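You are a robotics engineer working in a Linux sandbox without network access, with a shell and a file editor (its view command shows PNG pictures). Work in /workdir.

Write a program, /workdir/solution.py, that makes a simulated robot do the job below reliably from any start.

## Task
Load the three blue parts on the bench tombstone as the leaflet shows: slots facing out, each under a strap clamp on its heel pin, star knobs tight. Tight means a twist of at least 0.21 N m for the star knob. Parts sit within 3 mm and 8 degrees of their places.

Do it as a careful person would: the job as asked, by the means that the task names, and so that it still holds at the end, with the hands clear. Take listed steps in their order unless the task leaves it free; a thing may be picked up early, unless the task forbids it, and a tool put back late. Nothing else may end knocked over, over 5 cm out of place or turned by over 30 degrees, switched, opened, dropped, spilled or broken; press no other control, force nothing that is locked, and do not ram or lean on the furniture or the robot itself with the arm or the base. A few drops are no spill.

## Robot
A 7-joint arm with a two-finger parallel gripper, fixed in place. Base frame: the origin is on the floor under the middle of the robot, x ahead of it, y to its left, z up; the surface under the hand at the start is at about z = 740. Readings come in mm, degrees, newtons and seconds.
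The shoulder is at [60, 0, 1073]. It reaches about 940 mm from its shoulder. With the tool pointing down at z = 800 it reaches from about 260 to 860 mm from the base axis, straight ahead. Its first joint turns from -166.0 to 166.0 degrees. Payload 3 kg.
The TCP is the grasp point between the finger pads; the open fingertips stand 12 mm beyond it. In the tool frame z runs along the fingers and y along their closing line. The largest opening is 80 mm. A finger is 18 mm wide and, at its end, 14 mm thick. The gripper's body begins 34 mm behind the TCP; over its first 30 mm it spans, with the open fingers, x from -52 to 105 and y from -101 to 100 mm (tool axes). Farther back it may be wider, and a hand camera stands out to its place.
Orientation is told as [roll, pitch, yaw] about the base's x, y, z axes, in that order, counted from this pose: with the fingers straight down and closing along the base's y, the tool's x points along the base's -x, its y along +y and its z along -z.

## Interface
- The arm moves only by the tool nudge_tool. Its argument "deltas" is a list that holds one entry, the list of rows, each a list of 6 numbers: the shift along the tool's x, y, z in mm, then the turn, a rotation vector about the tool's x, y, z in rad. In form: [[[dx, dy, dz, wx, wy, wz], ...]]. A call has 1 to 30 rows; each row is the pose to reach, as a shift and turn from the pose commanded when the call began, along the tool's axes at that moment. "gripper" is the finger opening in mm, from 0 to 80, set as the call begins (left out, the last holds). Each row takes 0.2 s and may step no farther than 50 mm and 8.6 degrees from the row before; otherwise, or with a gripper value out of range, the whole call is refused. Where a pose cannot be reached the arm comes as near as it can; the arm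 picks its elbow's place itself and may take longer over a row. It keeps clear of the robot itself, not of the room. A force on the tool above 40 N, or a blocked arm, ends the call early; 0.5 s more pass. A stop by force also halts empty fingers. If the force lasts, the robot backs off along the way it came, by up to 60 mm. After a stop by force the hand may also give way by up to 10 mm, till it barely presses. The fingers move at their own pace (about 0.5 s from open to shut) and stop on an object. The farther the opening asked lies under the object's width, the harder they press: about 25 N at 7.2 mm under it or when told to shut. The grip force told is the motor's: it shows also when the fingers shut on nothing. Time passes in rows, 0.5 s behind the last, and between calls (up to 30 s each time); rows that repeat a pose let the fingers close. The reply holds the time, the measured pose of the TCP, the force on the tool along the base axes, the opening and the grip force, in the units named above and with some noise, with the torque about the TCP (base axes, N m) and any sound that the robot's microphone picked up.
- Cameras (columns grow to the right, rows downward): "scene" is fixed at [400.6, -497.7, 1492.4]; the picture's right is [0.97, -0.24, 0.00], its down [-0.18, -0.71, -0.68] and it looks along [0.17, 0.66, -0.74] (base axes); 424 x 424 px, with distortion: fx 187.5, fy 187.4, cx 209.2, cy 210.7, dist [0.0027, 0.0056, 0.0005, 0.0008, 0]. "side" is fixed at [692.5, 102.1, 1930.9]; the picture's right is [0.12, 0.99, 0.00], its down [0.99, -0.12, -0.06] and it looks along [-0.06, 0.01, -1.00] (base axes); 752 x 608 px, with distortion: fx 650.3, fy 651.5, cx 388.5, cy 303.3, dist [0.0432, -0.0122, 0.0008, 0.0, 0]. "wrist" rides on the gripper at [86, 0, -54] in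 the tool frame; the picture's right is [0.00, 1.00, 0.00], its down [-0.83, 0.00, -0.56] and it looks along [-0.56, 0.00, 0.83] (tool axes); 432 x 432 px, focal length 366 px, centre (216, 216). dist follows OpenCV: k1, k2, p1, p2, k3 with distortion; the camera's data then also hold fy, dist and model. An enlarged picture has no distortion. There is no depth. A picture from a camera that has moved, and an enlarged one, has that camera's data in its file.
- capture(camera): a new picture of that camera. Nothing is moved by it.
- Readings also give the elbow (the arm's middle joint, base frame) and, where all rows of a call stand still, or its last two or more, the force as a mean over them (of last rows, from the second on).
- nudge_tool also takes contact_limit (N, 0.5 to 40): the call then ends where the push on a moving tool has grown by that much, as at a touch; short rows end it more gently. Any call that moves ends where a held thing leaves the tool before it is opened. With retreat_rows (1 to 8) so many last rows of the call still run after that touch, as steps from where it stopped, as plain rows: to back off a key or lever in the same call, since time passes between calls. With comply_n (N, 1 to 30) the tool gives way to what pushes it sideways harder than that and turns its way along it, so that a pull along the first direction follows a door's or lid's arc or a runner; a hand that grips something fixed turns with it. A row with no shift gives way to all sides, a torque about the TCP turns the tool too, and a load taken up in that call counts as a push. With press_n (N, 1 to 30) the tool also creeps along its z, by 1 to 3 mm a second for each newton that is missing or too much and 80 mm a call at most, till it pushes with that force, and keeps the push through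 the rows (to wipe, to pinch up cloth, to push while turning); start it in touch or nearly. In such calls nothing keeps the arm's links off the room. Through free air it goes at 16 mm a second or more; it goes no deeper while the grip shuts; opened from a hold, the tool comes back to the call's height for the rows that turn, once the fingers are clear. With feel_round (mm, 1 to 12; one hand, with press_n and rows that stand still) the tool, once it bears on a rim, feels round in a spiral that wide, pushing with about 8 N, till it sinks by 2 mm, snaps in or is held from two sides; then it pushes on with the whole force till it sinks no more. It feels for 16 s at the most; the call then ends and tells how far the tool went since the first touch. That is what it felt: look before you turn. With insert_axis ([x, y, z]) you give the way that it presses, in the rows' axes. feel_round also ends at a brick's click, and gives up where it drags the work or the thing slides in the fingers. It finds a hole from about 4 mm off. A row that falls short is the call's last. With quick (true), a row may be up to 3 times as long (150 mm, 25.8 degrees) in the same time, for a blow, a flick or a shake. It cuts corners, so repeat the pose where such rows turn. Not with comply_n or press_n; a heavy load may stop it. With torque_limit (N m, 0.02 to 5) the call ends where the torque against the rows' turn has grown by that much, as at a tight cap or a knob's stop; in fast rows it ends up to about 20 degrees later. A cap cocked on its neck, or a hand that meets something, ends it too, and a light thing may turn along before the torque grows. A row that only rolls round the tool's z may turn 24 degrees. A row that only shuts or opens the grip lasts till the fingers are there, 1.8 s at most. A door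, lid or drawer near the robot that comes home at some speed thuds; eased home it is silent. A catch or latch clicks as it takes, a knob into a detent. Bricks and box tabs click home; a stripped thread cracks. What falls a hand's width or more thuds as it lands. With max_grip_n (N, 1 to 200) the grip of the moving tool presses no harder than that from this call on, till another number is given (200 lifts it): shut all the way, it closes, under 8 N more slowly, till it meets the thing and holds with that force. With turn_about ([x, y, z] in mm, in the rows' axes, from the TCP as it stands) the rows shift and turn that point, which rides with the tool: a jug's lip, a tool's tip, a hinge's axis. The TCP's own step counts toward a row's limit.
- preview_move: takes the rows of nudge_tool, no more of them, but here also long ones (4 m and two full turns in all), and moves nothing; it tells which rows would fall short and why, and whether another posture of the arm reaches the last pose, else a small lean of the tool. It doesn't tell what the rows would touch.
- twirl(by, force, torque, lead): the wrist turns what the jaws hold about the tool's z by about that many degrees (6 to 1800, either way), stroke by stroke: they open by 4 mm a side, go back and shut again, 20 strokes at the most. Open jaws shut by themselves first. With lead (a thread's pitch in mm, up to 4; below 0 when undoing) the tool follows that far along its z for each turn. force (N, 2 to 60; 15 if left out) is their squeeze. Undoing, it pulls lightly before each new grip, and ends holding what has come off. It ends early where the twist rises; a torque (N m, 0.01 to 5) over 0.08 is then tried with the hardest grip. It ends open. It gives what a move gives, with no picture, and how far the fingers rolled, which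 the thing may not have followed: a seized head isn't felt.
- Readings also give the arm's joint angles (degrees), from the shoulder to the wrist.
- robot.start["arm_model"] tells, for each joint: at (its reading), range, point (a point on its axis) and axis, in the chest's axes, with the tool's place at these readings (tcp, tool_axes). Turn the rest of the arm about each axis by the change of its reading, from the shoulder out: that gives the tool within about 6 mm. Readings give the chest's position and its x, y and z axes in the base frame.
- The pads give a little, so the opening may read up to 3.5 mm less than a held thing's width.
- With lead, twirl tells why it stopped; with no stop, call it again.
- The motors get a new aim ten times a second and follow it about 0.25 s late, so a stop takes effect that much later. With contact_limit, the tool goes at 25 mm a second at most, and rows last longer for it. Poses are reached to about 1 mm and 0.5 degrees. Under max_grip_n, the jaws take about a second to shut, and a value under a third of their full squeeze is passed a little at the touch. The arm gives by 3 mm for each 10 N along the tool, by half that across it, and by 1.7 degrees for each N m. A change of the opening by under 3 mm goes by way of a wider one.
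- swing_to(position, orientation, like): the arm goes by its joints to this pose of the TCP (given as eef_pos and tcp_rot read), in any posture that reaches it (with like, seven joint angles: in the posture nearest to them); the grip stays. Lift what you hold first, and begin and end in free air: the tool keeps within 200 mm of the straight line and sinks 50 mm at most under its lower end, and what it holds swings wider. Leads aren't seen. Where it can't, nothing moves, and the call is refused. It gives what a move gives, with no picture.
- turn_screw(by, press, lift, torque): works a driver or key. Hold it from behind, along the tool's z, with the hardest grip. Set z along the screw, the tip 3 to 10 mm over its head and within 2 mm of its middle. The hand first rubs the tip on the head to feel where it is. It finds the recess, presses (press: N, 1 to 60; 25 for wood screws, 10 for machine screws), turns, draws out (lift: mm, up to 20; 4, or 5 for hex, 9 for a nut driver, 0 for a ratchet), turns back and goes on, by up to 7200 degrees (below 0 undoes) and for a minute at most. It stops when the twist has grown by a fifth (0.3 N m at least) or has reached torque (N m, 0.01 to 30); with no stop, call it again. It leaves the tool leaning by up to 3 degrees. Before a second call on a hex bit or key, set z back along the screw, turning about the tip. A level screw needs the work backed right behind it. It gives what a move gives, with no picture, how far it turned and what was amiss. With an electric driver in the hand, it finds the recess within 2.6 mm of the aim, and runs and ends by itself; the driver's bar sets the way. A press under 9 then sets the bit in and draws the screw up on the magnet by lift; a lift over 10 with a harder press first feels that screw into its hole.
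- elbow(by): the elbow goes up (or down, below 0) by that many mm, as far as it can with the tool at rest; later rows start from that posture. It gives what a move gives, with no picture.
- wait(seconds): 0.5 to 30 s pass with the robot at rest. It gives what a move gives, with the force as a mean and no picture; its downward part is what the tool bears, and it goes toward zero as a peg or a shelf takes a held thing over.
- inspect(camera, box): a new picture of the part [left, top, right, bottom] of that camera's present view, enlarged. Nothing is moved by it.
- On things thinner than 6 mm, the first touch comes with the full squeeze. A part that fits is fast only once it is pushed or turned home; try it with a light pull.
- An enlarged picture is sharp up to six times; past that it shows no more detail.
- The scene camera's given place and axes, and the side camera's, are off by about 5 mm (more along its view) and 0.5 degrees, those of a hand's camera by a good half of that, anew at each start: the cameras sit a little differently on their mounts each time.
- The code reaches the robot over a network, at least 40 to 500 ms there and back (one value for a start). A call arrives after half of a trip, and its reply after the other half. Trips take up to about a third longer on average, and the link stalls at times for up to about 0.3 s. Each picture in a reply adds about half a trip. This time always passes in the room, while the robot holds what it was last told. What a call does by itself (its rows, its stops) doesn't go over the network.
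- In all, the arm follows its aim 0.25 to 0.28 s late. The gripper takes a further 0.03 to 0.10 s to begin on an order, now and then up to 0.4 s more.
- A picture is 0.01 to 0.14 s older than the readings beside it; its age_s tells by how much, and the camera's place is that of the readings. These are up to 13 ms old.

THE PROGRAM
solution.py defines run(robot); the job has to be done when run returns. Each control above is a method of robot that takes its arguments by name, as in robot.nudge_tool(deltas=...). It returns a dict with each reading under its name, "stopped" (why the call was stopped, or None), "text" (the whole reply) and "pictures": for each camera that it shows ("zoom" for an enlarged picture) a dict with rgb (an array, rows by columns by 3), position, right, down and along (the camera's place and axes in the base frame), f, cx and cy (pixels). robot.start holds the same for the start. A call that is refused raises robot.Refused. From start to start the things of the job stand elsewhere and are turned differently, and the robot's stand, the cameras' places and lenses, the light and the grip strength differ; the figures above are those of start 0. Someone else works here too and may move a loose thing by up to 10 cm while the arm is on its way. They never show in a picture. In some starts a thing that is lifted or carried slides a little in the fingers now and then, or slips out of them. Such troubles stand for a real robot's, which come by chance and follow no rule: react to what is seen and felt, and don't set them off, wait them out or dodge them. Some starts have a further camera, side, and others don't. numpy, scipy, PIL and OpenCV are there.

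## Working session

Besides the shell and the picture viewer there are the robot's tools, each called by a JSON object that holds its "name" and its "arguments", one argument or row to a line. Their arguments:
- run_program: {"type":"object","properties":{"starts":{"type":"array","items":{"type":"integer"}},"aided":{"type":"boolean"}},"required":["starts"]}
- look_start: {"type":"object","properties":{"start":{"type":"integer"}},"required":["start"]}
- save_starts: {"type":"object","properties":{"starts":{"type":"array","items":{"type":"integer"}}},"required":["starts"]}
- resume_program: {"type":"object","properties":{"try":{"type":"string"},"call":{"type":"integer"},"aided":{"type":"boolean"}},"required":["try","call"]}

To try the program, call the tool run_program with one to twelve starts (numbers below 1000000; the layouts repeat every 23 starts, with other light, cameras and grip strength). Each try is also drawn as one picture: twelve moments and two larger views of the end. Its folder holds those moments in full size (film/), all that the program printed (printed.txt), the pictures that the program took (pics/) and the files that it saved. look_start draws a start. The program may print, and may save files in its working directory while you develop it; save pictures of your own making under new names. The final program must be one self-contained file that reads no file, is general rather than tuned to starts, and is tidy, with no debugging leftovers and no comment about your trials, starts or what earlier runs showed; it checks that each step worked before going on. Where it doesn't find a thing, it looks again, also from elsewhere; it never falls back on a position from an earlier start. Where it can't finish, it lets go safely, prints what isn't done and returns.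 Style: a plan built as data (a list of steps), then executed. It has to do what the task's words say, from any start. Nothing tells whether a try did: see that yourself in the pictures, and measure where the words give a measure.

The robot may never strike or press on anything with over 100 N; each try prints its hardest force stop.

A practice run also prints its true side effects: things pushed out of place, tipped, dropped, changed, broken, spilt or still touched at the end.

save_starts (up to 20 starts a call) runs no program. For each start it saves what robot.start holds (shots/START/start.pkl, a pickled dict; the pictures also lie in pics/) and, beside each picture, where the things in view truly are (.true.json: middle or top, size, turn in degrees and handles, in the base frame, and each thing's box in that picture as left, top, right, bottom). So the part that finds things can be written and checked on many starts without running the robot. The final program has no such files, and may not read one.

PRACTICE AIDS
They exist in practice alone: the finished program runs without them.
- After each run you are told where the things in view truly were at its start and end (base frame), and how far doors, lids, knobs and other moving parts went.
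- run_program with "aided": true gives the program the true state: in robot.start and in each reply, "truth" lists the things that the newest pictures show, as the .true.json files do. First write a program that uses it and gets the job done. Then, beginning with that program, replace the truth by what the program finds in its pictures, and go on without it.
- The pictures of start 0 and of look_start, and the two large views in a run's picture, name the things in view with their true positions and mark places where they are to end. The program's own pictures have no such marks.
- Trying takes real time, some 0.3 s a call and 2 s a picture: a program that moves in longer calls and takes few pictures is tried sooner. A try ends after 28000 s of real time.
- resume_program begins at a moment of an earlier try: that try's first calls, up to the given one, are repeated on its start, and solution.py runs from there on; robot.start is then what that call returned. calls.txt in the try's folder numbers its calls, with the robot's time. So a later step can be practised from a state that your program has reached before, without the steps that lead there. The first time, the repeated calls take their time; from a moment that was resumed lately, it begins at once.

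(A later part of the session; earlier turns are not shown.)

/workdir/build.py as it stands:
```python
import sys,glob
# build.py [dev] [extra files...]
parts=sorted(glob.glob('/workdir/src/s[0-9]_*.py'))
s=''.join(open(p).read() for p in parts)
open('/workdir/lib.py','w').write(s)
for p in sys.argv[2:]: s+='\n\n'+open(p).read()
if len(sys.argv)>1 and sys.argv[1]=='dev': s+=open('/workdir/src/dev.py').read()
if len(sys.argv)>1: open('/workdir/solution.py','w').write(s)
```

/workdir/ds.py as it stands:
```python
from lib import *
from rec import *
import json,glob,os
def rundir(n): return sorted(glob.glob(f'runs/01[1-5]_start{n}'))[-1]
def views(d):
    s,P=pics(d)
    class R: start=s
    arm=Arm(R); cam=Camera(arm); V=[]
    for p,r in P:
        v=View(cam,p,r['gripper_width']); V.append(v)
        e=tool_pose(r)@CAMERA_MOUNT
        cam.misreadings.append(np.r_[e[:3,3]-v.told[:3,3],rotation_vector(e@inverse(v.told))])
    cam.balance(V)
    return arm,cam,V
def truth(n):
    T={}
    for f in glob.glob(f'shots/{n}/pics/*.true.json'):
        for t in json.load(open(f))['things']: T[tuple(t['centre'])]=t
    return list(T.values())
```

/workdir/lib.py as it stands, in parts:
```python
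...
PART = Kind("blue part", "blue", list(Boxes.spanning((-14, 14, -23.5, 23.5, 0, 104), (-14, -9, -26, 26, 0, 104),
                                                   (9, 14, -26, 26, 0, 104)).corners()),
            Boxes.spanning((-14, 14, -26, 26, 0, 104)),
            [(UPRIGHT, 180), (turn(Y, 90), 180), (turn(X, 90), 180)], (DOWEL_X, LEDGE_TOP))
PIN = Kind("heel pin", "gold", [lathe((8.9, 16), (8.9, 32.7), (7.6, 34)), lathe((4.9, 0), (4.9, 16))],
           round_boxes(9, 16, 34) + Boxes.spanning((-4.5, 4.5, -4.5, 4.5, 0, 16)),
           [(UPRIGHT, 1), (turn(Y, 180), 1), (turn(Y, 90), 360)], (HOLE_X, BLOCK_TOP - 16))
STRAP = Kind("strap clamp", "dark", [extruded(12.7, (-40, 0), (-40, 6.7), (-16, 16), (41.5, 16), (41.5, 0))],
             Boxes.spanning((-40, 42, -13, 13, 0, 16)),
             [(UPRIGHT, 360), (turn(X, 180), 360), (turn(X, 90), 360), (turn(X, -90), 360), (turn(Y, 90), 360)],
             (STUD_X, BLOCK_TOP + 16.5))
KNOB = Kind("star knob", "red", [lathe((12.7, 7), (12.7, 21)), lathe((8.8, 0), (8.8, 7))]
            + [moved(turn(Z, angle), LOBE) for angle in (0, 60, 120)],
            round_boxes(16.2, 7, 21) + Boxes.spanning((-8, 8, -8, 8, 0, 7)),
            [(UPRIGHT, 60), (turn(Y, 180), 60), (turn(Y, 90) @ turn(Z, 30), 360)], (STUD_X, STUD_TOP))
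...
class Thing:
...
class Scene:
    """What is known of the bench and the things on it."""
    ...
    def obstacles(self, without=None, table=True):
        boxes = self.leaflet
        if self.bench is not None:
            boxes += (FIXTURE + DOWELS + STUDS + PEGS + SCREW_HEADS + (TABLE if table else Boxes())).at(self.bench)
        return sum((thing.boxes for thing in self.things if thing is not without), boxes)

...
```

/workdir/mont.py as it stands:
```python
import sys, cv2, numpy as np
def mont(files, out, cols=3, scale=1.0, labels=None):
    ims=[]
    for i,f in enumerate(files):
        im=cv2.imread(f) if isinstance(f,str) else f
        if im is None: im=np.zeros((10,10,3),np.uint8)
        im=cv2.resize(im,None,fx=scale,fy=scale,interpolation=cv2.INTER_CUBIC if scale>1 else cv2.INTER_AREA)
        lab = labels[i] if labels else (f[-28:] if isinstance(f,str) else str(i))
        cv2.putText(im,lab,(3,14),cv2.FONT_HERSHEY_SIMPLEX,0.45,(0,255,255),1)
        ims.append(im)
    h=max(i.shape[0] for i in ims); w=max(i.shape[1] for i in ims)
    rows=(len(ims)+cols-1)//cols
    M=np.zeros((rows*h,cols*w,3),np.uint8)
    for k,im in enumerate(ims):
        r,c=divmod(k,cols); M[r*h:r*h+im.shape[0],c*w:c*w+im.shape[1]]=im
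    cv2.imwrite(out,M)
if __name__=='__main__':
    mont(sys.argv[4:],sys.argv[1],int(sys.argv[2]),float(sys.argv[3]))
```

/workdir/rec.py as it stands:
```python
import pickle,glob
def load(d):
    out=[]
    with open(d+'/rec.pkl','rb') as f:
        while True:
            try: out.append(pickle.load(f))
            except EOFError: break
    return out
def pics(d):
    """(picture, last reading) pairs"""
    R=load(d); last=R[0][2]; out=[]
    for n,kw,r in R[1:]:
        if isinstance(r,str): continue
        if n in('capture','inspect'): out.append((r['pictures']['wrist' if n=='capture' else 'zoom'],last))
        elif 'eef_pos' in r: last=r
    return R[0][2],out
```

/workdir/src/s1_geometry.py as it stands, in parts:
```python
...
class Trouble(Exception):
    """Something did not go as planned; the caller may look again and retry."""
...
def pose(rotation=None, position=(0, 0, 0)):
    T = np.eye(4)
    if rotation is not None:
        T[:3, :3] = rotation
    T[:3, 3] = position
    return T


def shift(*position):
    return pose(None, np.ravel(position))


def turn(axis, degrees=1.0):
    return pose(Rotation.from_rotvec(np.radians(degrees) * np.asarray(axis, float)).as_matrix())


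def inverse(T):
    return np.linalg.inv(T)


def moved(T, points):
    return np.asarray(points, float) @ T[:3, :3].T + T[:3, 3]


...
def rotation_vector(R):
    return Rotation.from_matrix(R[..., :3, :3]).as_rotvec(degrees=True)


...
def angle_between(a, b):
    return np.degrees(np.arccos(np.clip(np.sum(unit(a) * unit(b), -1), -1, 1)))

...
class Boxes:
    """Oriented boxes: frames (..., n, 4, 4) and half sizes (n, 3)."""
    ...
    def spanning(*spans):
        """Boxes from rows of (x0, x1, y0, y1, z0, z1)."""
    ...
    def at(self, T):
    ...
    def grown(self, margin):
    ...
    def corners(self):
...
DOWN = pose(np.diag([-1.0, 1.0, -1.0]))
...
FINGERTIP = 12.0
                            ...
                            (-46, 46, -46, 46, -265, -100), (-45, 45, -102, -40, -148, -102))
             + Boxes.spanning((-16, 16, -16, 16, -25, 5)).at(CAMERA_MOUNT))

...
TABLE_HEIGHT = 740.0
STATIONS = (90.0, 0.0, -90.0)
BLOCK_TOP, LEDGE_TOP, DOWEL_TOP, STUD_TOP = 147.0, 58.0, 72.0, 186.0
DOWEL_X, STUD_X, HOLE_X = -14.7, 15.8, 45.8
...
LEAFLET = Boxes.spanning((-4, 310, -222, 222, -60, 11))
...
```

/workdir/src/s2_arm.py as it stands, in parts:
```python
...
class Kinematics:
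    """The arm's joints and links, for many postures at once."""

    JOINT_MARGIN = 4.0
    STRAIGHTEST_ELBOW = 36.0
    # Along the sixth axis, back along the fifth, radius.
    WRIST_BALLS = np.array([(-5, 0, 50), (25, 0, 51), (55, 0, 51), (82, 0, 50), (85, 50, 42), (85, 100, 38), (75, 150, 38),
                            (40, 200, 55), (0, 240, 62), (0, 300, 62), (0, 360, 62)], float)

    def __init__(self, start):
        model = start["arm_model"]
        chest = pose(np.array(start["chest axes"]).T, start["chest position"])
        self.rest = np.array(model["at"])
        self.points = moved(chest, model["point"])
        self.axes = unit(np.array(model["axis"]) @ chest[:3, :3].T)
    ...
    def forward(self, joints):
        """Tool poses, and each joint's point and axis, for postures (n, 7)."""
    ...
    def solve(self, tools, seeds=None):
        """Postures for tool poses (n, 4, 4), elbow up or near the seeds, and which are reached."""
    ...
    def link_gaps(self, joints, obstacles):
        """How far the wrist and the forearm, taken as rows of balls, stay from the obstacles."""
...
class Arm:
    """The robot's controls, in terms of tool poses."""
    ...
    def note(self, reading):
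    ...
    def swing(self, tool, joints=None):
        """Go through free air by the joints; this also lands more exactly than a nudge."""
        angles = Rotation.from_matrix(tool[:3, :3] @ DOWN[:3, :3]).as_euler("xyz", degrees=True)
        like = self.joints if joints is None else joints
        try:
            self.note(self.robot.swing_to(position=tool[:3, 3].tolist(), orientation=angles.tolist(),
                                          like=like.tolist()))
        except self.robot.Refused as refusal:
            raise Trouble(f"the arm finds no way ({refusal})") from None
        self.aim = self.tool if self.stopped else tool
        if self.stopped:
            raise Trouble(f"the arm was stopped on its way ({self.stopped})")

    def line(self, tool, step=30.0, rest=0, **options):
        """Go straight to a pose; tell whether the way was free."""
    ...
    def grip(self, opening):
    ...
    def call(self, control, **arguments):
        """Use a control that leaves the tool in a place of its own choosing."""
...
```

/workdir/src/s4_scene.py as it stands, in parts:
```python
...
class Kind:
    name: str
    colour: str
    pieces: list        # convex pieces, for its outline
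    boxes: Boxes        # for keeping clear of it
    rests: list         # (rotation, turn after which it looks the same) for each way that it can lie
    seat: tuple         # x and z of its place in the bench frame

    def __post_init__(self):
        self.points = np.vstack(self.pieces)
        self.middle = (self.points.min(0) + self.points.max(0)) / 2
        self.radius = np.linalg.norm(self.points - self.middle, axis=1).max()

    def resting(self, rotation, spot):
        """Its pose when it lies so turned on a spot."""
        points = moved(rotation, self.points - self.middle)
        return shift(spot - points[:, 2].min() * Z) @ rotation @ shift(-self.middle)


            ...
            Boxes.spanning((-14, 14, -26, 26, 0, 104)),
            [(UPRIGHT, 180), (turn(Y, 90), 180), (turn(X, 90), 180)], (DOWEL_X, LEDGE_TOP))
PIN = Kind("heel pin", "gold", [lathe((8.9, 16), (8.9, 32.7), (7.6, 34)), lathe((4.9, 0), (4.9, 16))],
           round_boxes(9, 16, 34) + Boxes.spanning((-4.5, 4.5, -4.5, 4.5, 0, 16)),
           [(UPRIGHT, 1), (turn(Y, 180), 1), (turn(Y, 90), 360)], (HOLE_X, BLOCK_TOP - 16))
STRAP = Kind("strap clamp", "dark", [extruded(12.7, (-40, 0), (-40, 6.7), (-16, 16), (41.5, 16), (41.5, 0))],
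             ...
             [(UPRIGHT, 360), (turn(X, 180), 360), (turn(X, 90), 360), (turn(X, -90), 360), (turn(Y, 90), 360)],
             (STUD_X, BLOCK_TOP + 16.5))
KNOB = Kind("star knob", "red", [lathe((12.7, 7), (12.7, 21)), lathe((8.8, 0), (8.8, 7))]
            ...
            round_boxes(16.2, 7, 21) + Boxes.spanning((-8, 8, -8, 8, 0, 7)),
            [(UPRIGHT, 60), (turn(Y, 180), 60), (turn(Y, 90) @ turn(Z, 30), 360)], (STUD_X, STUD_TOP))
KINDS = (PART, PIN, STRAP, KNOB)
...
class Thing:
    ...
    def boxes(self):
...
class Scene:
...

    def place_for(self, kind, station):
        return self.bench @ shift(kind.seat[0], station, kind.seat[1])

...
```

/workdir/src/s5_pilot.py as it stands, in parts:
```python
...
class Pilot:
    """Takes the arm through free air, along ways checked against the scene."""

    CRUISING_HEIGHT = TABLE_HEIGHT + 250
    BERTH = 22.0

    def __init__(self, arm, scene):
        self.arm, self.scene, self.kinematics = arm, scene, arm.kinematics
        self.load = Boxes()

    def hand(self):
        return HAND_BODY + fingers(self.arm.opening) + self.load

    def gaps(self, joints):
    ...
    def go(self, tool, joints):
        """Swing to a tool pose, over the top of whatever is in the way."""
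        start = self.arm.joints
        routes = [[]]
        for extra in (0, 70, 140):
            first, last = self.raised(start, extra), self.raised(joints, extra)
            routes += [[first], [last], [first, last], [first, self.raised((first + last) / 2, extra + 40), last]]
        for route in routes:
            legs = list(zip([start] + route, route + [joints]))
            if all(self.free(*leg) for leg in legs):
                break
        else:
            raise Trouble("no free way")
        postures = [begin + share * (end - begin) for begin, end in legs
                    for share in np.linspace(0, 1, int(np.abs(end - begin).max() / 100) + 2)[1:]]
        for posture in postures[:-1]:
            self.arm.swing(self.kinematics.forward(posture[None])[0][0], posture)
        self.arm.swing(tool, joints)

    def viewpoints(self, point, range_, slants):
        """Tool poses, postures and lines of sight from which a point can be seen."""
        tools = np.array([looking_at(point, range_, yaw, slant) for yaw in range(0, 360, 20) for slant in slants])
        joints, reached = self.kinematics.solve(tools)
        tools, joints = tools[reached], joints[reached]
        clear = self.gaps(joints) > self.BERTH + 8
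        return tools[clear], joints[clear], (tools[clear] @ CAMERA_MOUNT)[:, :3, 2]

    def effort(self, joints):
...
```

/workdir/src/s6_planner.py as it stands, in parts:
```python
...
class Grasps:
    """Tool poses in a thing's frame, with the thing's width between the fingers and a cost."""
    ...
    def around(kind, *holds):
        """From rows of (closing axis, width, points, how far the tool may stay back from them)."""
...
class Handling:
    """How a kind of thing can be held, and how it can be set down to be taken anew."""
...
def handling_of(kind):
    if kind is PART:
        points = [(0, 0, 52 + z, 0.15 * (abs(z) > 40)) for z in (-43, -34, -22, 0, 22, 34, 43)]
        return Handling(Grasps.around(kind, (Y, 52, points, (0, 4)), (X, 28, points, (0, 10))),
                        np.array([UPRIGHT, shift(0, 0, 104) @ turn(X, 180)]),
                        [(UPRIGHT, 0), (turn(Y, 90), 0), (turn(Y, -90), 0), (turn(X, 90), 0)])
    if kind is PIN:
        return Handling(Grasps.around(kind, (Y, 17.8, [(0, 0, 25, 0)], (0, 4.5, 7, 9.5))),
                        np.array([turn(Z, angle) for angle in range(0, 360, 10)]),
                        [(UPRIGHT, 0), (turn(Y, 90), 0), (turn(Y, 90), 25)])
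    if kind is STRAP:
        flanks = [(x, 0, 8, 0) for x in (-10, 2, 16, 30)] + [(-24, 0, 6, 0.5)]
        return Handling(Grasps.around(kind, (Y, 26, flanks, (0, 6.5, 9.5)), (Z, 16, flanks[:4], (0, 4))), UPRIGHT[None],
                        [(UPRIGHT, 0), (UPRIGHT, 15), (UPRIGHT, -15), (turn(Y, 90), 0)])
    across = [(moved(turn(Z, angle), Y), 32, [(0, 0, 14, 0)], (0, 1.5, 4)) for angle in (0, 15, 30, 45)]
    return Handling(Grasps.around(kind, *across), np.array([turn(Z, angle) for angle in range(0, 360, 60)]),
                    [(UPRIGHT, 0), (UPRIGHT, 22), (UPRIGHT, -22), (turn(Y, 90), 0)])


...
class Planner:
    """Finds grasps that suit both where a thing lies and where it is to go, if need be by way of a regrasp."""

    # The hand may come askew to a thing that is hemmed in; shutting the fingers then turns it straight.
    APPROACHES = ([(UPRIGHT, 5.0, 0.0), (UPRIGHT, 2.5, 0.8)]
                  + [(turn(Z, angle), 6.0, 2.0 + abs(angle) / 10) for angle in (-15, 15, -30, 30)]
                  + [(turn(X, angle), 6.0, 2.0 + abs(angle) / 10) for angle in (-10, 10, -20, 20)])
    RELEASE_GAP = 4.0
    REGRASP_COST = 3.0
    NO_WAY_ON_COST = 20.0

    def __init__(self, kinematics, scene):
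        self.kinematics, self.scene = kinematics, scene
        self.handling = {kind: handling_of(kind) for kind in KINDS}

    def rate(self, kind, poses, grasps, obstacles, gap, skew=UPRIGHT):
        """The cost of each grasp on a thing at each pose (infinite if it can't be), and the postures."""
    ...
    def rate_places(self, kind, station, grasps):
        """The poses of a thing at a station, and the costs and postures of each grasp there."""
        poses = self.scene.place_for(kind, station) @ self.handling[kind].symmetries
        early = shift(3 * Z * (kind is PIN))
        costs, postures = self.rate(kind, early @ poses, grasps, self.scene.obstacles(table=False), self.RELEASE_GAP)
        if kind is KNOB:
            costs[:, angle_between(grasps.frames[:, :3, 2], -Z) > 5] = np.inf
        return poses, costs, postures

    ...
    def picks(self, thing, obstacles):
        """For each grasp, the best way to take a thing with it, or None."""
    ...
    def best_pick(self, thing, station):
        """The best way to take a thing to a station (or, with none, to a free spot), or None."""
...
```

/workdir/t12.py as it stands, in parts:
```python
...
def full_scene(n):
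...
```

View /workdir/v/a.png

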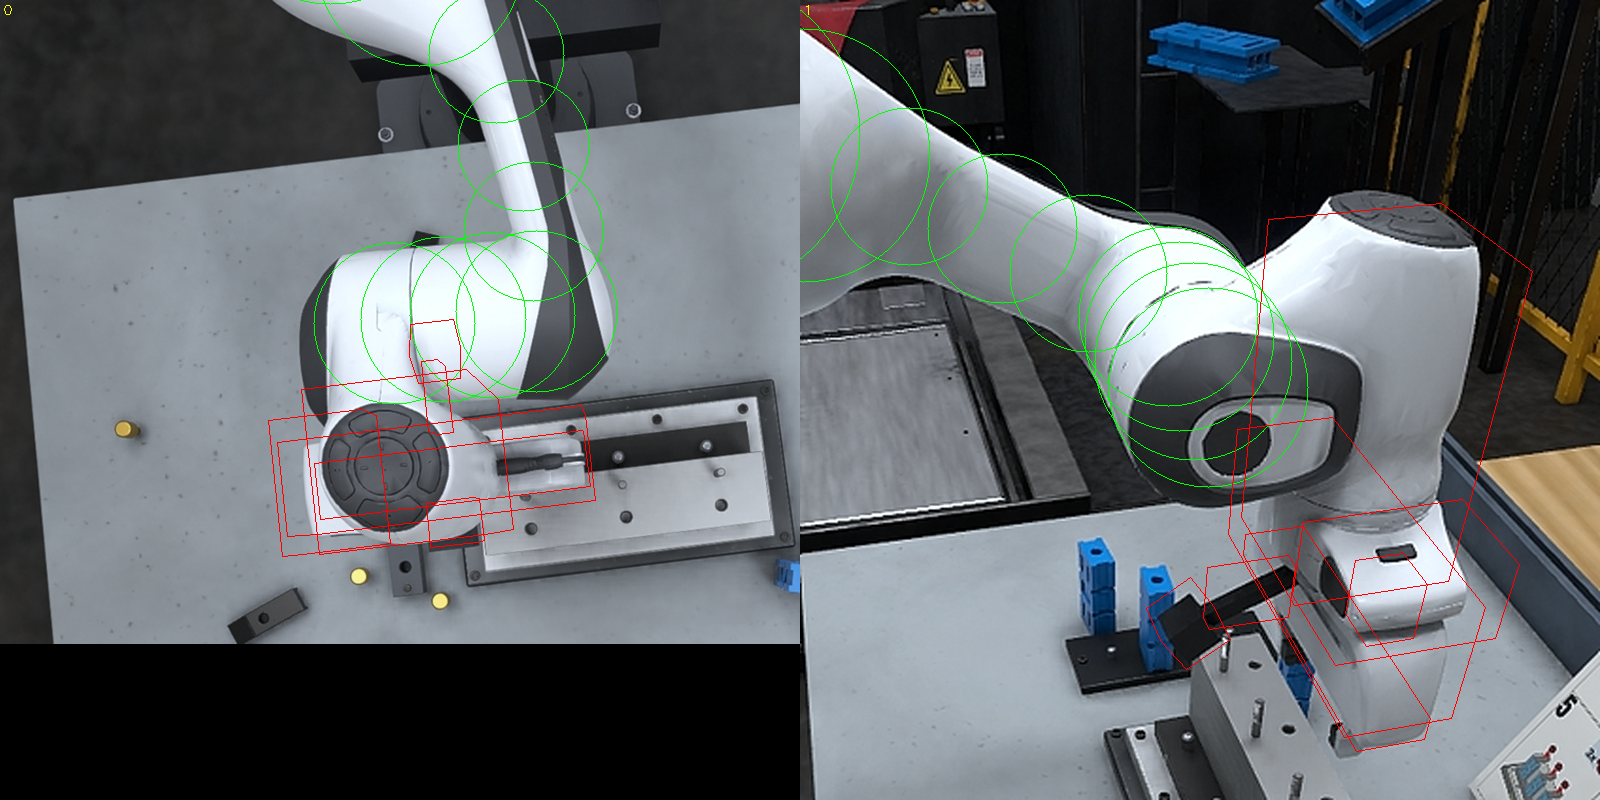

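```bash
cd /workdir; python3 - <<'E'
import re
def sub(f,a,b):
    s=open(f).read(); assert a in s,(f,a); open(f,'w').write(s.replace(a,b))
sub('src/s1_geometry.py','Boxes.spanning((-16, 16, -16, 16, -25, 5))','Boxes.spanning((-13, 13, -14, 14, -24, -1))')
sub('src/s2_arm.py','[(-5, 0, 50), (25, 0, 51), (55, 0, 51), (82, 0, 50), (85, 50, 42), (85, 100, 38), (75, 150, 38),','[(-16, 0, 51), (18, 0, 51), (50, 0, 51), (82, 0, 50), (85, 50, 42), (85, 100, 38), (75, 150, 38),')
sub('src/s2_arm.py','''        """Go through free air by the joints; this also lands more exactly than a nudge."""''','''        """Go through free air by the joints, which lands more exactly than a nudge; tell whether it could."""''')
sub('src/s2_arm.py','''        except self.robot.Refused as refusal:
            raise Trouble(f"the arm finds no way ({refusal})") from None
''','''        except self.robot.Refused:
            return False
''')
sub('src/s2_arm.py','''            raise Trouble(f"the arm was stopped on its way ({self.stopped})")
''','''            raise Trouble(f"the arm was stopped on its way ({self.stopped})")
        return True
''')
sub('src/s5_pilot.py','''        postures = [begin + share * (end - begin) for begin, end in legs
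                    for share in np.linspace(0, 1, int(np.abs(end - begin).max() / 100) + 2)[1:]]
        for posture in postures[:-1]:
            self.arm.swing(self.kinematics.forward(posture[None])[0][0], posture)
        self.arm.swing(tool, joints)
''','''        for begin, end in legs[:-1]:
            self.follow(begin, end)
        self.follow(*legs[-1], tool)

    def follow(self, begin, end, tool=None):
        """Swing from one posture to another, in halves if it is far or the arm declines."""
        span = np.abs(end - begin).max()
        if span < 100 and self.arm.swing(self.kinematics.forward(end[None])[0][0] if tool is None else tool, end):
            return
        if span < 12:
            raise Trouble("the arm finds no way")
        self.follow(begin, (begin + end) / 2)
        self.follow((begin + end) / 2, end, tool)
''')
E
cat > p_probe.py <<'E'
def run(robot):
    arm=Arm(robot); S=Scene(); S.bench=shift(650,110,740); S.leaflet=LEAFLET.at(S.bench@shift(257,-186,0)@turn(Z,-4)@turn(Y,-60))
    for k,c,yaw in ((PART,(780,286,792),-13),(PART,(611,483,792),4),(PART,(658,397,804),176),(STRAP,(505,1,748),97),(STRAP,(404,-79,748),-20),(KNOB,(448,-176,750.5),0),(PIN,(541,-400,757),0)):
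        S.things.append(Thing(k,shift(c)@turn(Z,yaw)@shift(-k.middle)))
    P=Pilot(arm,S); K=arm.kinematics
    def go(T):
        q,ok=K.solve(T[None]); assert ok[0]; P.go(T,q[0])
    arm.grip(0)
    for axis,yaw,angs in ((Y,0,(45,52,62,75)),(X,0,(25,35,-35))):
        for a in angs:
            R=turn(axis,a)@DOWN
            best=None
            for yaw in range(0,360,15):
                T=shift(410,290,0)@turn(Z,yaw)@R; low=P.hand().at(T).corners()[...,2].min(1); T=shift(0,0,740-low.min())@T
                q,ok=K.solve(np.array([T,shift(0,0,25)@T]))
                if ok.all():
                    g=min(K.link_gaps(q,S.obstacles()).min(),P.hand().at(T).gaps(S.obstacles(table=False)).min())
                    if g>10 and (best is None or P.effort(q[1])<best[0]): best=(P.effort(q[1]),T,q[1],low.argmin())
            if best is None: print('none',a); continue
            _,T,q,i=best
            try: P.go(shift(0,0,25)@T,q)
            except Trouble as e: print(a,e); continue
            arm.line(shift(0,0,4)@T)
            r=robot.nudge_tool(deltas=[[list((T[:3,:3].T@[0,0,-0.7*k]))+[0,0,0] for k in range(1,31)]],contact_limit=2); arm.note(r); arm.aim=arm.tool
            print(axis,a,'box',i,'model h %.1f real h %.1f'%(T[2,3]-740,arm.tool[2,3]-740),bool(arm.stopped))
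            arm.line(shift(0,0,25)@arm.tool)
    for th,op,force,d,tw,top in ((S.things[3],0,8,(-50,60,0),0,16),(S.things[4],30,10,(0,30,0),30,16),(S.things[5],0,5,(0,-60,0),0,21)):
        arm.grip(op)
        T=th.pose@shift(8*(th.kind is STRAP),0,top+12)@turn(Z,90)@DOWN; go(shift(0,0,40)@T); arm.line(shift(0,0,4)@T); arm.line(shift(0,0,-4)@T,step=1,contact_limit=3)
        print('touch',arm.tool[:3,3].round(1))
        d=arm.tool[:3,:3].T@np.array(d)
        rows=[list(d*k/24)+[0,0,np.radians(tw)*k/24] for k in range(1,25)]
        r=arm.call('nudge_tool',deltas=[[[0]*6]*5+rows],press_n=force); print(r['text'][:300]); arm.line(shift(0,0,40)@arm.tool)
E
python3 build.py dev p_probe.py
```

```text
(no output)
```

{"name": "run_program", "arguments": {
  "starts": [0]
}}

```text
start 0: the program ran to its end; ended at 101 s after 52 calls; force stops 0; side effects: none; picture: runs/017_start0/film.png
truly, at the start (base frame, mm): blue part middle [780.0, 286.0, 792.0], turned -103.0 degrees; heel pin middle [759.0, -91.0, 757.0], turned -56.0 degrees; strap clamp middle [505.0, 1.0, 748.0], turned 7.0 degrees; blue part middle [611.0, 483.0, 792.0], turned -86.0 degrees; heel pin middle [541.0, -400.0, 757.0], turned 15.0 degrees; strap clamp middle [404.0, -79.0, 748.0], turned -110.0 degrees; blue part middle [658.0, 397.0, 804.0], turned 86.0 degrees; heel pin middle [724.0, -172.0, 757.0], turned 29.0 degrees; strap clamp middle [755.0, -279.0, 748.0], turned 22.0 degrees; star knob middle [820.0, -163.0, 750.0], turned -80.0 degrees; star knob middle [831.0, -280.0, 750.0], turned -17.0 degrees; star knob middle [448.0, -176.0, 750.0], turned -90.0 degrees
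truly, at the end (base frame, mm): blue part middle [780.0, 286.0, 792.0], turned -103.0 degrees; heel pin middle [759.0, -91.0, 757.0], turned -56.0 degrees; strap clamp middle [456.0, 61.0, 748.0], turned 7.0 degrees; blue part middle [611.0, 483.0, 792.0], turned -86.0 degrees; heel pin middle [541.0, -400.0, 757.0], turned 15.0 degrees; strap clamp middle [408.0, -50.0, 748.0], turned -133.0 degrees; blue part middle [658.0, 397.0, 804.0], turned 86.0 degrees; heel pin middle [724.0, -172.0, 757.0], turned 29.0 degrees; strap clamp middle [755.0, -279.0, 748.0], turned 22.0 degrees; star knob middle [820.0, -163.0, 750.0], turned -80.0 degrees; star knob middle [831.0, -280.0, 750.0], turned -17.0 degrees; star knob middle [450.0, -234.0, 750.0], turned -90.0 degrees
[0. 1. 0.] 45 box 7 model h 15.2 real h 15.0 True
[0. 1. 0.] 52 box 2 model h 18.2 real h 14.6 True
[0. 1. 0.] 62 box 2 model h 28.5 real h 24.6 True
[0. 1. 0.] 75 box 2 model h 40.7 real h 38.6 True
[1. 0. 0.] 25 box 7 model h 16.8 real h 16.8 True
[1. 0. 0.] 35 box 0 model h 30.1 real h 24.7 True
[1. 0. 0.] -35 box 0 model h 30.1 real h 24.0 True
touch [504.8   7.7 768.4]
clock: 71.6
eef_pos: [456.0, 67.1, 768.2]
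tcp_rot: [0.0, 0.2, -173.1]
ft_force: [1.3, -1.6, 7.7]
wrist_torque: [-0.04, 0.08, 0.01]
gripper_width: 0.0
finger_force: 19.1
joint angles: [5.9, 19.1, 2.3, 153.4, -6.0, 7.4, -172.8]
elbow: [240.3, 21.5, 1346.6]
joints allow a turn about the tool's z of: [3
touch [411.3 -81.  768.3]
clock: 86.3
eef_pos: [411.5, -52.7, 768.0]
tcp_rot: [0.0, -0.1, 40.1]
ft_force: [-0.3, -3.7, 12.2]
wrist_torque: [0.02, 0.12, 0.11]
gripper_width: 29.6
finger_force: 0.0
joint angles: [-2.2, 16.0, -2.7, 160.9, 14.3, 3.1, -59.2]
elbow: [227.1, -11.0, 1352.2]
joints allow a turn about the tool's z of:
touch [ 448.3 -175.9  773.3]
clock: 100.0
eef_pos: [449.2, -235.7, 773.2]
tcp_rot: [0.0, -0.2, 89.9]
ft_force: [0.2, 2.3, 5.7]
wrist_torque: [0.06, 0.01, 0.01]
gripper_width: 0.3
finger_force: 19.5
joint angles: [-30.6, 22.3, -0.4, 144.0, 1.2, 13.8, -122.1]
elbow: [227.6, -99.0, 1334.3]
joints allow a turn about the tool's z of
```

```bash
cd /workdir
cat runs/009_start0/printed.txt | cut -c1-600 | tail -60; python3 - <<'E'
from rec import *
R=load('runs/017_start0')
print([r['text'] for n,kw,r in R if 'press_n' in kw][0])
print([r['text'] for n,kw,r in R if 'contact_limit' in kw][0])
print(R[0][2].keys())
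E
```

```text
clock: 71.6
eef_pos: [456.0, 67.1, 768.2]
tcp_rot: [0.0, 0.2, -173.1]
ft_force: [1.3, -1.6, 7.7]
wrist_torque: [-0.04, 0.08, 0.01]
gripper_width: 0.0
finger_force: 19.1
joint angles: [5.9, 19.1, 2.3, 153.4, -6.0, 7.4, -172.8]
elbow: [240.3, 21.5, 1346.6]
joints allow a turn about the tool's z of: [350.0, -80.0]
chest position: [-0.1, -0.1, 1073.1]
chest axes: [[1.0, 0.0, 0.0001], [0.0, 1.0, 0.0001], [-0.0001, -0.0001, 1.0]]
clock: 7.3
eef_pos: [411.1, 290.2, 755.0]
tcp_rot: [0.1, 45.0, -60.0]
ft_force: [-1.0, 0.7, 0.2]
wrist_torque: [0.0, 0.01, 0.01]
gripper_width: 0.0
finger_force: 19.1
joint angles: [26.5, 30.1, 1.7, 133.8, 72.4, 47.0, 22.2]
elbow: [265.4, 107.4, 1303.8]
joints allow a turn about the tool's z of: [90.0, -320.0]
chest position: [-0.0, -0.1, 1073.1]
chest axes: [[1.0, 0.0, 0.0], [0.0, 1.0, 0.0], [0.0, 0.0, 1.0]]
stopped in row 8: the force on the tool changed by as much as was asked; the commanded pose now lies on the row's line, as far along as the tool got
dict_keys(['stopped', 'text', 'clock', 'eef_pos', 'tcp_rot', 'ft_force', 'wrist_torque', 'gripper_width', 'finger_force', 'joint angles', 'elbow', 'chest position', 'chest axes', 'pictures', 'arm_model'])
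```

```bash
cd /workdir; cat t9.py t8.py; export OMP_NUM_THREADS=1 OPENBLAS_NUM_THREADS=1; python3 build.py; (python3 t12.py 1 2 4 5 7 8 9 > v/d1.txt 2>&1 & python3 t12.py 10 11 12 14 17 19 20 21 > v/d2.txt 2>&1; wait); cat v/d1.txt v/d2.txt
```

```text
from t8 import *
from mont import mont
def draw(v,th,sc,span=None,reach=2):
    s=v.scale(th.middle); c=v.project(th.middle); h=(span or th.kind.radius*1.3)*s; k=110/h
    M=np.array([[k,0,110-k*(c[0]-.5)-.5],[0,k,110-k*(c[1]-.5)-.5]])
    im=cv2.warpAffine(v.rgb,M,(220,220),flags=cv2.INTER_CUBIC).clip(0,255).astype(np.uint8)[...,::-1].copy()
    P,N=v.outline(th.pieces,max(2*s,2)); px=v.project(P)
    seen=v.sees(P,sc.before)&(v.sample(sc.unclear(v),px+2*N)<.5)
    m,hh=v.border(th.kind.colour,px,N,max(reach*s,2))
    for p,n_,mm,ok,h_ in zip(px,N,m,seen,hh):
        cv2.circle(im,tuple(((p-c)*k+109.5).round().astype(int)),1,(0,255,0) if ok else (0,0,255),-1)
        if ok and h_: cv2.circle(im,tuple(((p+mm*n_-c)*k+109.5).round().astype(int)),1,(255,255,255),-1)
    return im,f'{np.median(m[seen]):.2f}px s={s:.1f}'
def true_things(n):
    out=[]
    for x in truth(n):
        k=[k for k in KINDS if k.name==x['name']][0]
        if x['tilt']==0: out.append(Thing(k,shift(x['centre'])@turn(Z,x['yaw']+(90 if k is not KNOB else 0))@shift(-k.middle)))
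    return out
if __name__=='__main__':
  n=int(sys.argv[1]); arm,S,V=scene_of(n); S.things=true_things(n); ims=[];labs=[]
  for k in KINDS:
    for th in S.loose(k)[:2]:
        sc=S.screens(k.colour,th)
        for v in S.witnesses(th.middle,V,sc,3):
            f=fit(th,S.witnesses(th.middle,V,sc),sc,(2,1.5),ON_ITS_SUPPORT)[0]
            im,l=draw(v,f,sc); ims.append(im); labs.append(l)
  mont(ims,'v/a.png',6,1.0,labs)
from ds import *
import time,sys,lib
B=pickle.load(open('benches.pkl','rb')); L=pickle.load(open('leaflets.pkl','rb'))
def scene_of(n):
    arm,cam,V=views(rundir(n)); b,cam.correction=B[n]
    for v in V: v.place()
    S=Scene(); S.bench=b; S.leaflet=LEAFLET.at(L[n]); return arm,S,V[-13:]
if __name__=='__main__':
  for n in map(int,sys.argv[1:]):
    arm,S,V=scene_of(n)
    t=time.time(); S.observe(V,S.bench[:3,3],2000); t=time.time()-t
    T=truth(n); o=[]; used=set()
    for th in S.things:
        c=[x for x in T if x['name']==th.kind.name]; x=min(c,key=lambda x:np.linalg.norm(th.middle-x['centre']))
        d=th.middle-x['centre']; sc=S.screens(th.kind.colour,th); q=fit(th,S.witnesses(th.middle,V,sc),sc,(1.5,),ON_ITS_SUPPORT)[1]
        tilt=angle_between(th.pose[:3,2],Z)
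        dy=(heading(th.pose[:3,0])-x['yaw']-90+180)%360-180 if th.kind in(PART,STRAP) and x['tilt']==0 else 0
        used.add(id(x))
        ev=slot_evidence(th,V,sc) if th.kind is PART else 9
        if np.linalg.norm(d)>2.2 or abs(dy)>3 or abs(tilt-x['tilt'])>3 or q<0.6: o.append(f"{th.kind.name[-5:]} d={d.round(1)} dy={dy:.0f} tilt={tilt:.0f}/{x['tilt']} q={q:.2f} ev={ev:.2f}")
    print(n,len(S.things),'missing',[(x['name'],x['centre']) for x in T if id(x) not in used],f'{t:.0f}s'); 
    for l in o: print('    ',l)
    pickle.dump([(th.kind.name,th.pose) for th in S.things],open(f'v/things{n}.pkl','wb'))
1 21s  part>stage c=6.0 lean 30>30 tilt0>0 | !! knob [116. -14.  10.] r=762
2 19s  part c=3.7 lean 0>0 tilt0>180 |  part>stage c=3.8 lean 0>0 tilt0>0 |  knob>stage c=3.9 lean 15>15 tilt0>0
4 17s  part>stage c=4.2 lean 23>23 tilt0>0 |  part>stage c=8.4 lean 30>60 tilt90>0 | clamp c=8.8 lean 0>0 skew30 tilt0>0 | !! knob [ 145. -109.   10.] r=735
5 20s !!clamp [ 140. -135.    8.] r=734 |  knob>stage c=3.7 lean 15>15 tilt0>0
7 24s !!l pin [ 159. -196.   16.] r=786 | !!clamp [ 140. -425.    7.] r=866 |  knob>stage c=4.0 lean 22>22 tilt0>0
8 20s l pin c=5.4 lean 10>0 skew10 tilt0>0 | !! knob [156. -52.   9.] r=772
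9 13s  knob c=2.9 lean 0>0 tilt0>0 | !! knob [ 130. -107.   10.] r=677
10 32s  part>stage c=4.6 lean 0>0 tilt0>0 |  part>stage c=7.2 lean 30>60 tilt90>0 | !!clamp [-106.  -18.    8.] r=493 |  knob>stage c=3.2 lean 7>7 tilt0>0 |  knob>stage c=3.7 lean 7>7 tilt0>0 |  knob>stage c=3.8 lean 15>15 tilt0>0
11 20s  part>stage c=7.2 lean 22>68 tilt90>0 |  knob>stage c=5.6 lean 15>15 tilt0>0
12 28s l pin>stage c=23.9 lean 0>0 tilt90>90 | l pin>stage c=23.9 lean 0>0 tilt90>90 | l pin>stage c=23.9 lean 0>0 tilt90>90 | l pin>stage c=23.9 lean 0>0 tilt90>90 | !!clamp [138. -89.   7.] r=749 |  knob>stage c=4.4 lean 22>22 tilt0>0
14 20s  part>stage c=7.1 lean 37>52 tilt90>0 |  knob>stage c=3.7 lean 7>7 tilt0>0
17 12s  part>stage c=7.2 lean 22>68 tilt90>0
19 18s !! knob [145.  50.   9.] r=752
20 25s clamp c=3.7 lean 8>7 tilt0>0 |  knob>stage c=3.5 lean 7>7 tilt0>0
21 22s  part>stage c=3.9 lean 8>7 tilt0>0 |  part>stage c=7.2 lean 30>60 tilt90>0 |  part>stage c=23.9 lean 15>7 tilt111>90 |  part>stage c=6.6 lean 30>60 tilt90>0
```

```bash
cd /workdir; python3 - <<'E'
def sub(f,a,b):
    s=open(f).read(); assert a in s,(f,a); open(f,'w').write(s.replace(a,b))
sub('src/s1_geometry.py','STATIONS = (90.0, 0.0, -90.0)','STATIONS = (0.0, 90.0, -90.0)')
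f='src/s4_scene.py'
sub(f,'''    seat: tuple         # x and z of its place in the bench frame
''','''    seat: tuple         # x and z of its place in the bench frame
    depth: float        # how far it slides, on its dowel or stud or in its hole, to get there
''')
sub(f,'(DOWEL_X, LEDGE_TOP))','(DOWEL_X, LEDGE_TOP), DOWEL_TOP - LEDGE_TOP)')
sub(f,'(HOLE_X, BLOCK_TOP - 16))','(HOLE_X, BLOCK_TOP - 16), 16)')
sub(f,'(STUD_X, BLOCK_TOP + 16.5))','(STUD_X, STUD_TOP - 22), 22)')
sub(f,'(STUD_X, STUD_TOP))','(STUD_X, STUD_TOP), 0)')
sub(f,'''    def place_for(''','''    def loaded(self, kind, station):
        return next((thing for thing in self.things if thing.kind is kind and thing.station == station), None)

    def place_for(''')
f='src/s5_pilot.py'
sub(f,'''    BERTH = 22.0
''','''    HOVERING_HEIGHT = TABLE_HEIGHT + 125
    BERTH = 22.0
''')
sub(f,'''    def viewpoints(''','''    def above(self, tool, joints):
        """The lowest pose straight above a tool pose that is in free air, and its posture."""
        least = max(self.HOVERING_HEIGHT - self.hand().at(tool).corners()[..., 2].min(), 0)
        tools = np.array([shift(rise * Z) @ tool for rise in np.arange(0, 260, 10)])
        postures, reached = self.kinematics.solve(tools, joints)
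        merits = np.minimum(self.gaps(postures), self.BERTH) + np.minimum(tools[:, 2, 3] - tool[2, 3], least)
        best = np.argmax(np.where(reached, merits, -np.inf))
        return tools[best], postures[best]

    def hover(self, tool, joints):
        self.go(*self.above(tool, joints))

    def rise(self):
        """Go straight up into free air; tell whether nothing stopped that."""
        return self.arm.line(self.above(self.arm.aim, self.arm.joints)[0], step=15)

    def viewpoints(''')
f='src/s6_planner.py'
sub(f,'''        return Handling(Grasps.around(kind, (Y, 17.8, [(0, 0, 25, 0)], (0, 4.5, 7, 9.5))),
''','''        aside = [(x, 0, 27, 0.8) for x in (-7.5, 7.5)]
        return Handling(Grasps.around(kind, (Y, 17.8, [(0, 0, 25, 0)], (0, 4.5, 7)), (Y, 17.8, aside, (0,))),
''')
sub(f,'''                  + [(turn(Z, angle), 6.0, 2.0 + abs(angle) / 10) for angle in (-15, 15, -30, 30)]
                  + [(turn(X, angle), 6.0, 2.0 + abs(angle) / 10) for angle in (-10, 10, -20, 20)])''','''                  + [(turn(axis, angle), 7.0, 3.0) for axis in (Z, X) for angle in (-12, 12)])''')
sub(f,'''        early = shift(3 * Z * (kind is PIN))
        costs, postures = self.rate(kind, early @ poses, grasps, self.scene.obstacles(table=False), self.RELEASE_GAP)
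''','''        if kind is PIN:
            # Where the fingertips would meet the block, the pin is left to slide the last of its way.
            poses = np.concatenate([shift(early * Z) @ poses for early in (2, 7)])
        costs, postures = self.rate(kind, poses, grasps, self.scene.obstacles(table=False), self.RELEASE_GAP)
        costs += 0.2 * (poses[:, 2:3, 3] - poses[:, 2, 3].min()) * (kind is PIN)
''')
s=open(f).read()
s+='''
    def is_free(self, thing, obstacles):
        """Whether a thing can be taken straight and with the hand about upright."""
        handling = self.handling[thing.kind]
        lean = angle_between((thing.pose @ handling.grasps.frames)[:, :3, 2], -Z)
        plain = handling.grasps[(lean < 25) & (handling.grasps.costs < 0.3)]
        return np.isfinite(self.rate(thing.kind, thing.pose @ handling.symmetries, plain, obstacles, 5)[0]).any()

    def best_drag(self, thing, obstacles):
        """A short way to drag a thing free under the fingertips: first tool pose, its posture, last pose."""
        middle = thing.middle
        top = np.r_[middle[:2], np.vstack(thing.pieces)[:, 2].max()]
        tools = []
        for lean in (-25, -12, 0, 12, 25, 40):
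            tool = turn(Y, lean) @ DOWN
            tips = moved(tool, [(x, 0, FINGERTIP) for x in (0, -9, 9)])
            tools += [shift(top) @ turn(Z, yaw) @ shift(-tips[np.argmin(tips[:, 2])]) @ tool for yaw in range(0, 360, 15)]
        presses = Grasps(inverse(thing.pose) @ np.array(tools), np.zeros(len(tools)), np.zeros(len(tools)))
        presses = presses[np.isfinite(self.rate(thing.kind, thing.pose[None], presses, obstacles, 0)[0][0])]
        room = min(thing.boxes.gaps(obstacles).min() - 0.5, 3)
        moves = [(length, twist, bearing) for length in (25, 50, 80, 120, 170, 230)
                 for twist in (0, -30, 30, -50, 50) for bearing in range(0, 360, 15)]
        for length, twist, bearing in moves if len(presses.costs) else ():
            way = moved(turn(Z, bearing), length * X)
            path = np.array([shift(middle + share * way) @ turn(Z, share * twist) @ shift(-middle) @ thing.pose
                             for share in np.linspace(0, 1, 4 + length // 20)])
            if thing.kind.boxes.at(path).gaps(obstacles, 5).min() < room:
                continue
            if not self.is_free(Thing(thing.kind, path[-1]), obstacles.grown(4)):
                continue
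            costs, postures = self.rate(thing.kind, path, presses, obstacles, 0)
            costs = np.where(np.abs(np.diff(postures, axis=0)).max((0, 2)) < 45, costs.max(0), np.inf)
            if np.isfinite(costs.min()):
                best = np.argmin(costs)
                return path[0] @ presses.frames[best], postures[0, best], path[-1] @ presses.frames[best]
        return None
'''
open(f,'w').write(s)
E
python3 build.py; cat > t17.py <<'E'
from t12 import *
def loaded_boxes(S):
    b=Boxes()
    for k in KINDS:
        for st in STATIONS: b+=k.boxes.at(S.place_for(k,st))
    return b
for n in map(int,sys.argv[1:]):
    arm,S=full_scene(n); P=Planner(arm.kinematics,S)
    S.things=[t for t in S.things if t.kind is not PART]+[Thing(PART,S.place_for(PART,st),st) for st in STATIONS]
    o=[]
    for th in S.things:
        if th.station is not None: continue
        ob=S.obstacles(th,False)
        if P.is_free(th,ob+loaded_boxes(S)): continue
        t=time.time(); loc=moved(inverse(S.bench),th.middle).round()
        late=any(P.picks(th,ob+loaded_boxes(S))); p=P.best_pick(th,None)
        s=f'{th.kind.name[-5:]} {loc[:2]} tilt {angle_between(th.pose[:3,2],Z):.0f} late={late} now={p and round(p.cost,1)}'
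        if (not p or p.cost>26) and th.kind is not PIN:
            d=P.best_drag(th,ob)
            s+=' drag '+(f'{(S.bench[:3,:3].T@(d[2]-d[0])[:3,3]).round()[:2]} tw {rotation_vector(d[2]@inverse(d[0]))[2]:.0f} lean {angle_between(d[0][:3,2],-Z):.0f}' if d else 'NONE')
        o.append(s+f' {time.time()-t:.0f}s')
    print(n,' | '.join(o),flush=True)
E
export OMP_NUM_THREADS=1 OPENBLAS_NUM_THREADS=1; (python3 t17.py 0 1 2 3 4 5 6 7 8 9 > v/d1.txt 2>&1 & python3 t17.py 10 11 12 13 14 15 16 17 18 19 20 21 22 > v/d2.txt 2>&1; wait); cat v/d1.txt v/d2.txt
```

```text
0 clamp [-145. -109.] tilt 0 late=True now=24.6 1s | clamp [-247. -189.] tilt 0 late=True now=24.0 1s | clamp [ 104. -389.] tilt 0 late=True now=23.8 1s
1 clamp [-210. -193.] tilt 0 late=True now=23.8 1s | clamp [  53. -425.] tilt 0 late=True now=23.8 1s | clamp [ -52. -326.] tilt 0 late=True now=23.8 1s |  knob [116. -14.] tilt 0 late=False now=None drag NONE 0s
2 clamp [ -23. -456.] tilt 0 late=True now=23.8 1s | clamp [-125. -388.] tilt 0 late=True now=23.8 1s | clamp [  76. -359.] tilt 0 late=True now=23.8 1s
3 clamp [  38. -355.] tilt 0 late=True now=23.8 1s | clamp [-191.  -38.] tilt 0 late=True now=23.8 1s | clamp [  85. -471.] tilt 0 late=True now=24.5 1s
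4 clamp [-116.   41.] tilt 0 late=False now=None drag NONE 1s | clamp [-154.  -89.] tilt 0 late=True now=23.9 1s | clamp [-155. -426.] tilt 0 late=True now=23.8 1s |  knob [ 145. -109.] tilt 0 late=False now=None drag [ -6. -24.] tw -0 lean 0 1s
5 clamp [  58. -532.] tilt 0 late=True now=25.1 1s | clamp [   7. -358.] tilt 0 late=True now=23.9 1s | clamp [ 140. -135.] tilt 0 late=False now=None drag NONE 1s
6 clamp [ -16. -347.] tilt 0 late=True now=23.8 1s | clamp [-127. -273.] tilt 0 late=True now=23.8 1s | clamp [-229. -332.] tilt 0 late=True now=23.8 1s
7 clamp [  53. -350.] tilt 0 late=True now=23.8 1s | clamp [-201. -137.] tilt 0 late=True now=23.8 1s | clamp [ 140. -425.] tilt 0 late=False now=None drag NONE 1s | l pin [ 159. -196.] tilt 180 late=True now=None 0s
8 l pin [155. 109.] tilt 0 late=False now=28.3 6s | clamp [ 145. -241.] tilt 0 late=True now=24.4 0s | clamp [  15. -368.] tilt 0 late=True now=23.8 1s | l pin [141.  58.] tilt 0 late=True now=25.1 3s | clamp [ -69. -285.] tilt 0 late=True now=24.2 1s |  knob [156. -52.] tilt 0 late=True now=25.1 1s
9 clamp [-130. -246.] tilt 0 late=True now=23.8 1s | clamp [-119. -539.] tilt 0 late=True now=23.8 1s | clamp [ -61. -340.] tilt 0 late=True now=23.8 1s |  knob [ 130. -107.] tilt 0 late=False now=None drag [  6. -24.] tw -0 lean 0 1s
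10 clamp [-106.  -18.] tilt 0 late=False now=None drag NONE 1s | clamp [  25. -381.] tilt 0 late=True now=23.8 1s | clamp [  -5. -547.] tilt 0 late=True now=23.8 1s
11 clamp [-123. -499.] tilt 0 late=True now=23.8 1s | clamp [ -68. -376.] tilt 0 late=True now=23.8 1s | clamp [ 134. -342.] tilt 0 late=True now=23.8 1s |  knob [  11. -192.] tilt 0 late=False now=25.6 0s
12 clamp [  -9. -390.] tilt 0 late=True now=23.8 1s | clamp [-218.  -41.] tilt 0 late=True now=23.8 1s | clamp [138. -89.] tilt 0 late=False now=None drag NONE 1s
13 clamp [  65. -295.] tilt 0 late=True now=24.0 1s | clamp [-201. -120.] tilt 0 late=True now=24.1 1s | clamp [  83. -411.] tilt 0 late=True now=23.8 1s | l pin [148. -15.] tilt 90 late=True now=25.1 0s
14 clamp [ 148. -309.] tilt 0 late=True now=24.3 1s | clamp [  19. -479.] tilt 0 late=True now=23.8 1s | clamp [-136. -187.] tilt 0 late=True now=23.9 1s
15 clamp [  -6. -333.] tilt 0 late=True now=24.0 1s | clamp [  76. -329.] tilt 0 late=True now=23.8 1s | l pin [ -22. -261.] tilt 0 late=True now=25.1 1s | clamp [ 133. -457.] tilt 0 late=True now=23.9 1s
16 clamp [-181. -261.] tilt 0 late=True now=23.8 1s | clamp [ 130. -500.] tilt 0 late=True now=23.8 1s | clamp [ -67. -323.] tilt 0 late=True now=23.8 1s
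17 l pin [ -14. -207.] tilt 0 late=True now=24.9 1s | clamp [  56. -437.] tilt 0 late=True now=24.3 1s | clamp [-145. -365.] tilt 0 late=True now=23.8 1s | clamp [ 161. -208.] tilt 0 late=True now=24.1 0s
18 clamp [  82. -301.] tilt 0 late=True now=23.8 1s | clamp [-215. -146.] tilt 0 late=True now=24.0 1s | clamp [  88. -526.] tilt 0 late=True now=23.8 1s
19 clamp [ 143. -160.] tilt 0 late=True now=25.0 0s | clamp [ 101. -519.] tilt 0 late=True now=23.9 1s | clamp [-128. -182.] tilt 0 late=True now=24.0 1s |  knob [145.  50.] tilt 0 late=False now=23.2 0s
20 clamp [ 152. -113.] tilt 0 late=False now=26.1 drag NONE 1s | clamp [  47. -353.] tilt 0 late=True now=23.8 1s | clamp [ 157. -216.] tilt 0 late=True now=25.0 0s
21 clamp [  52. -344.] tilt 0 late=True now=23.8 1s | l pin [ -92. -158.] tilt 0 late=True now=24.9 1s | clamp [-151. -237.] tilt 0 late=True now=23.8 1s | clamp [  28. -494.] tilt 0 late=True now=23.8 1s
22 clamp [-254. -236.] tilt 0 late=True now=23.8 1s | clamp [-147. -316.] tilt 0 late=True now=24.3 1s | clamp [  17. -523.] tilt 0 late=True now=23.9 1s
```

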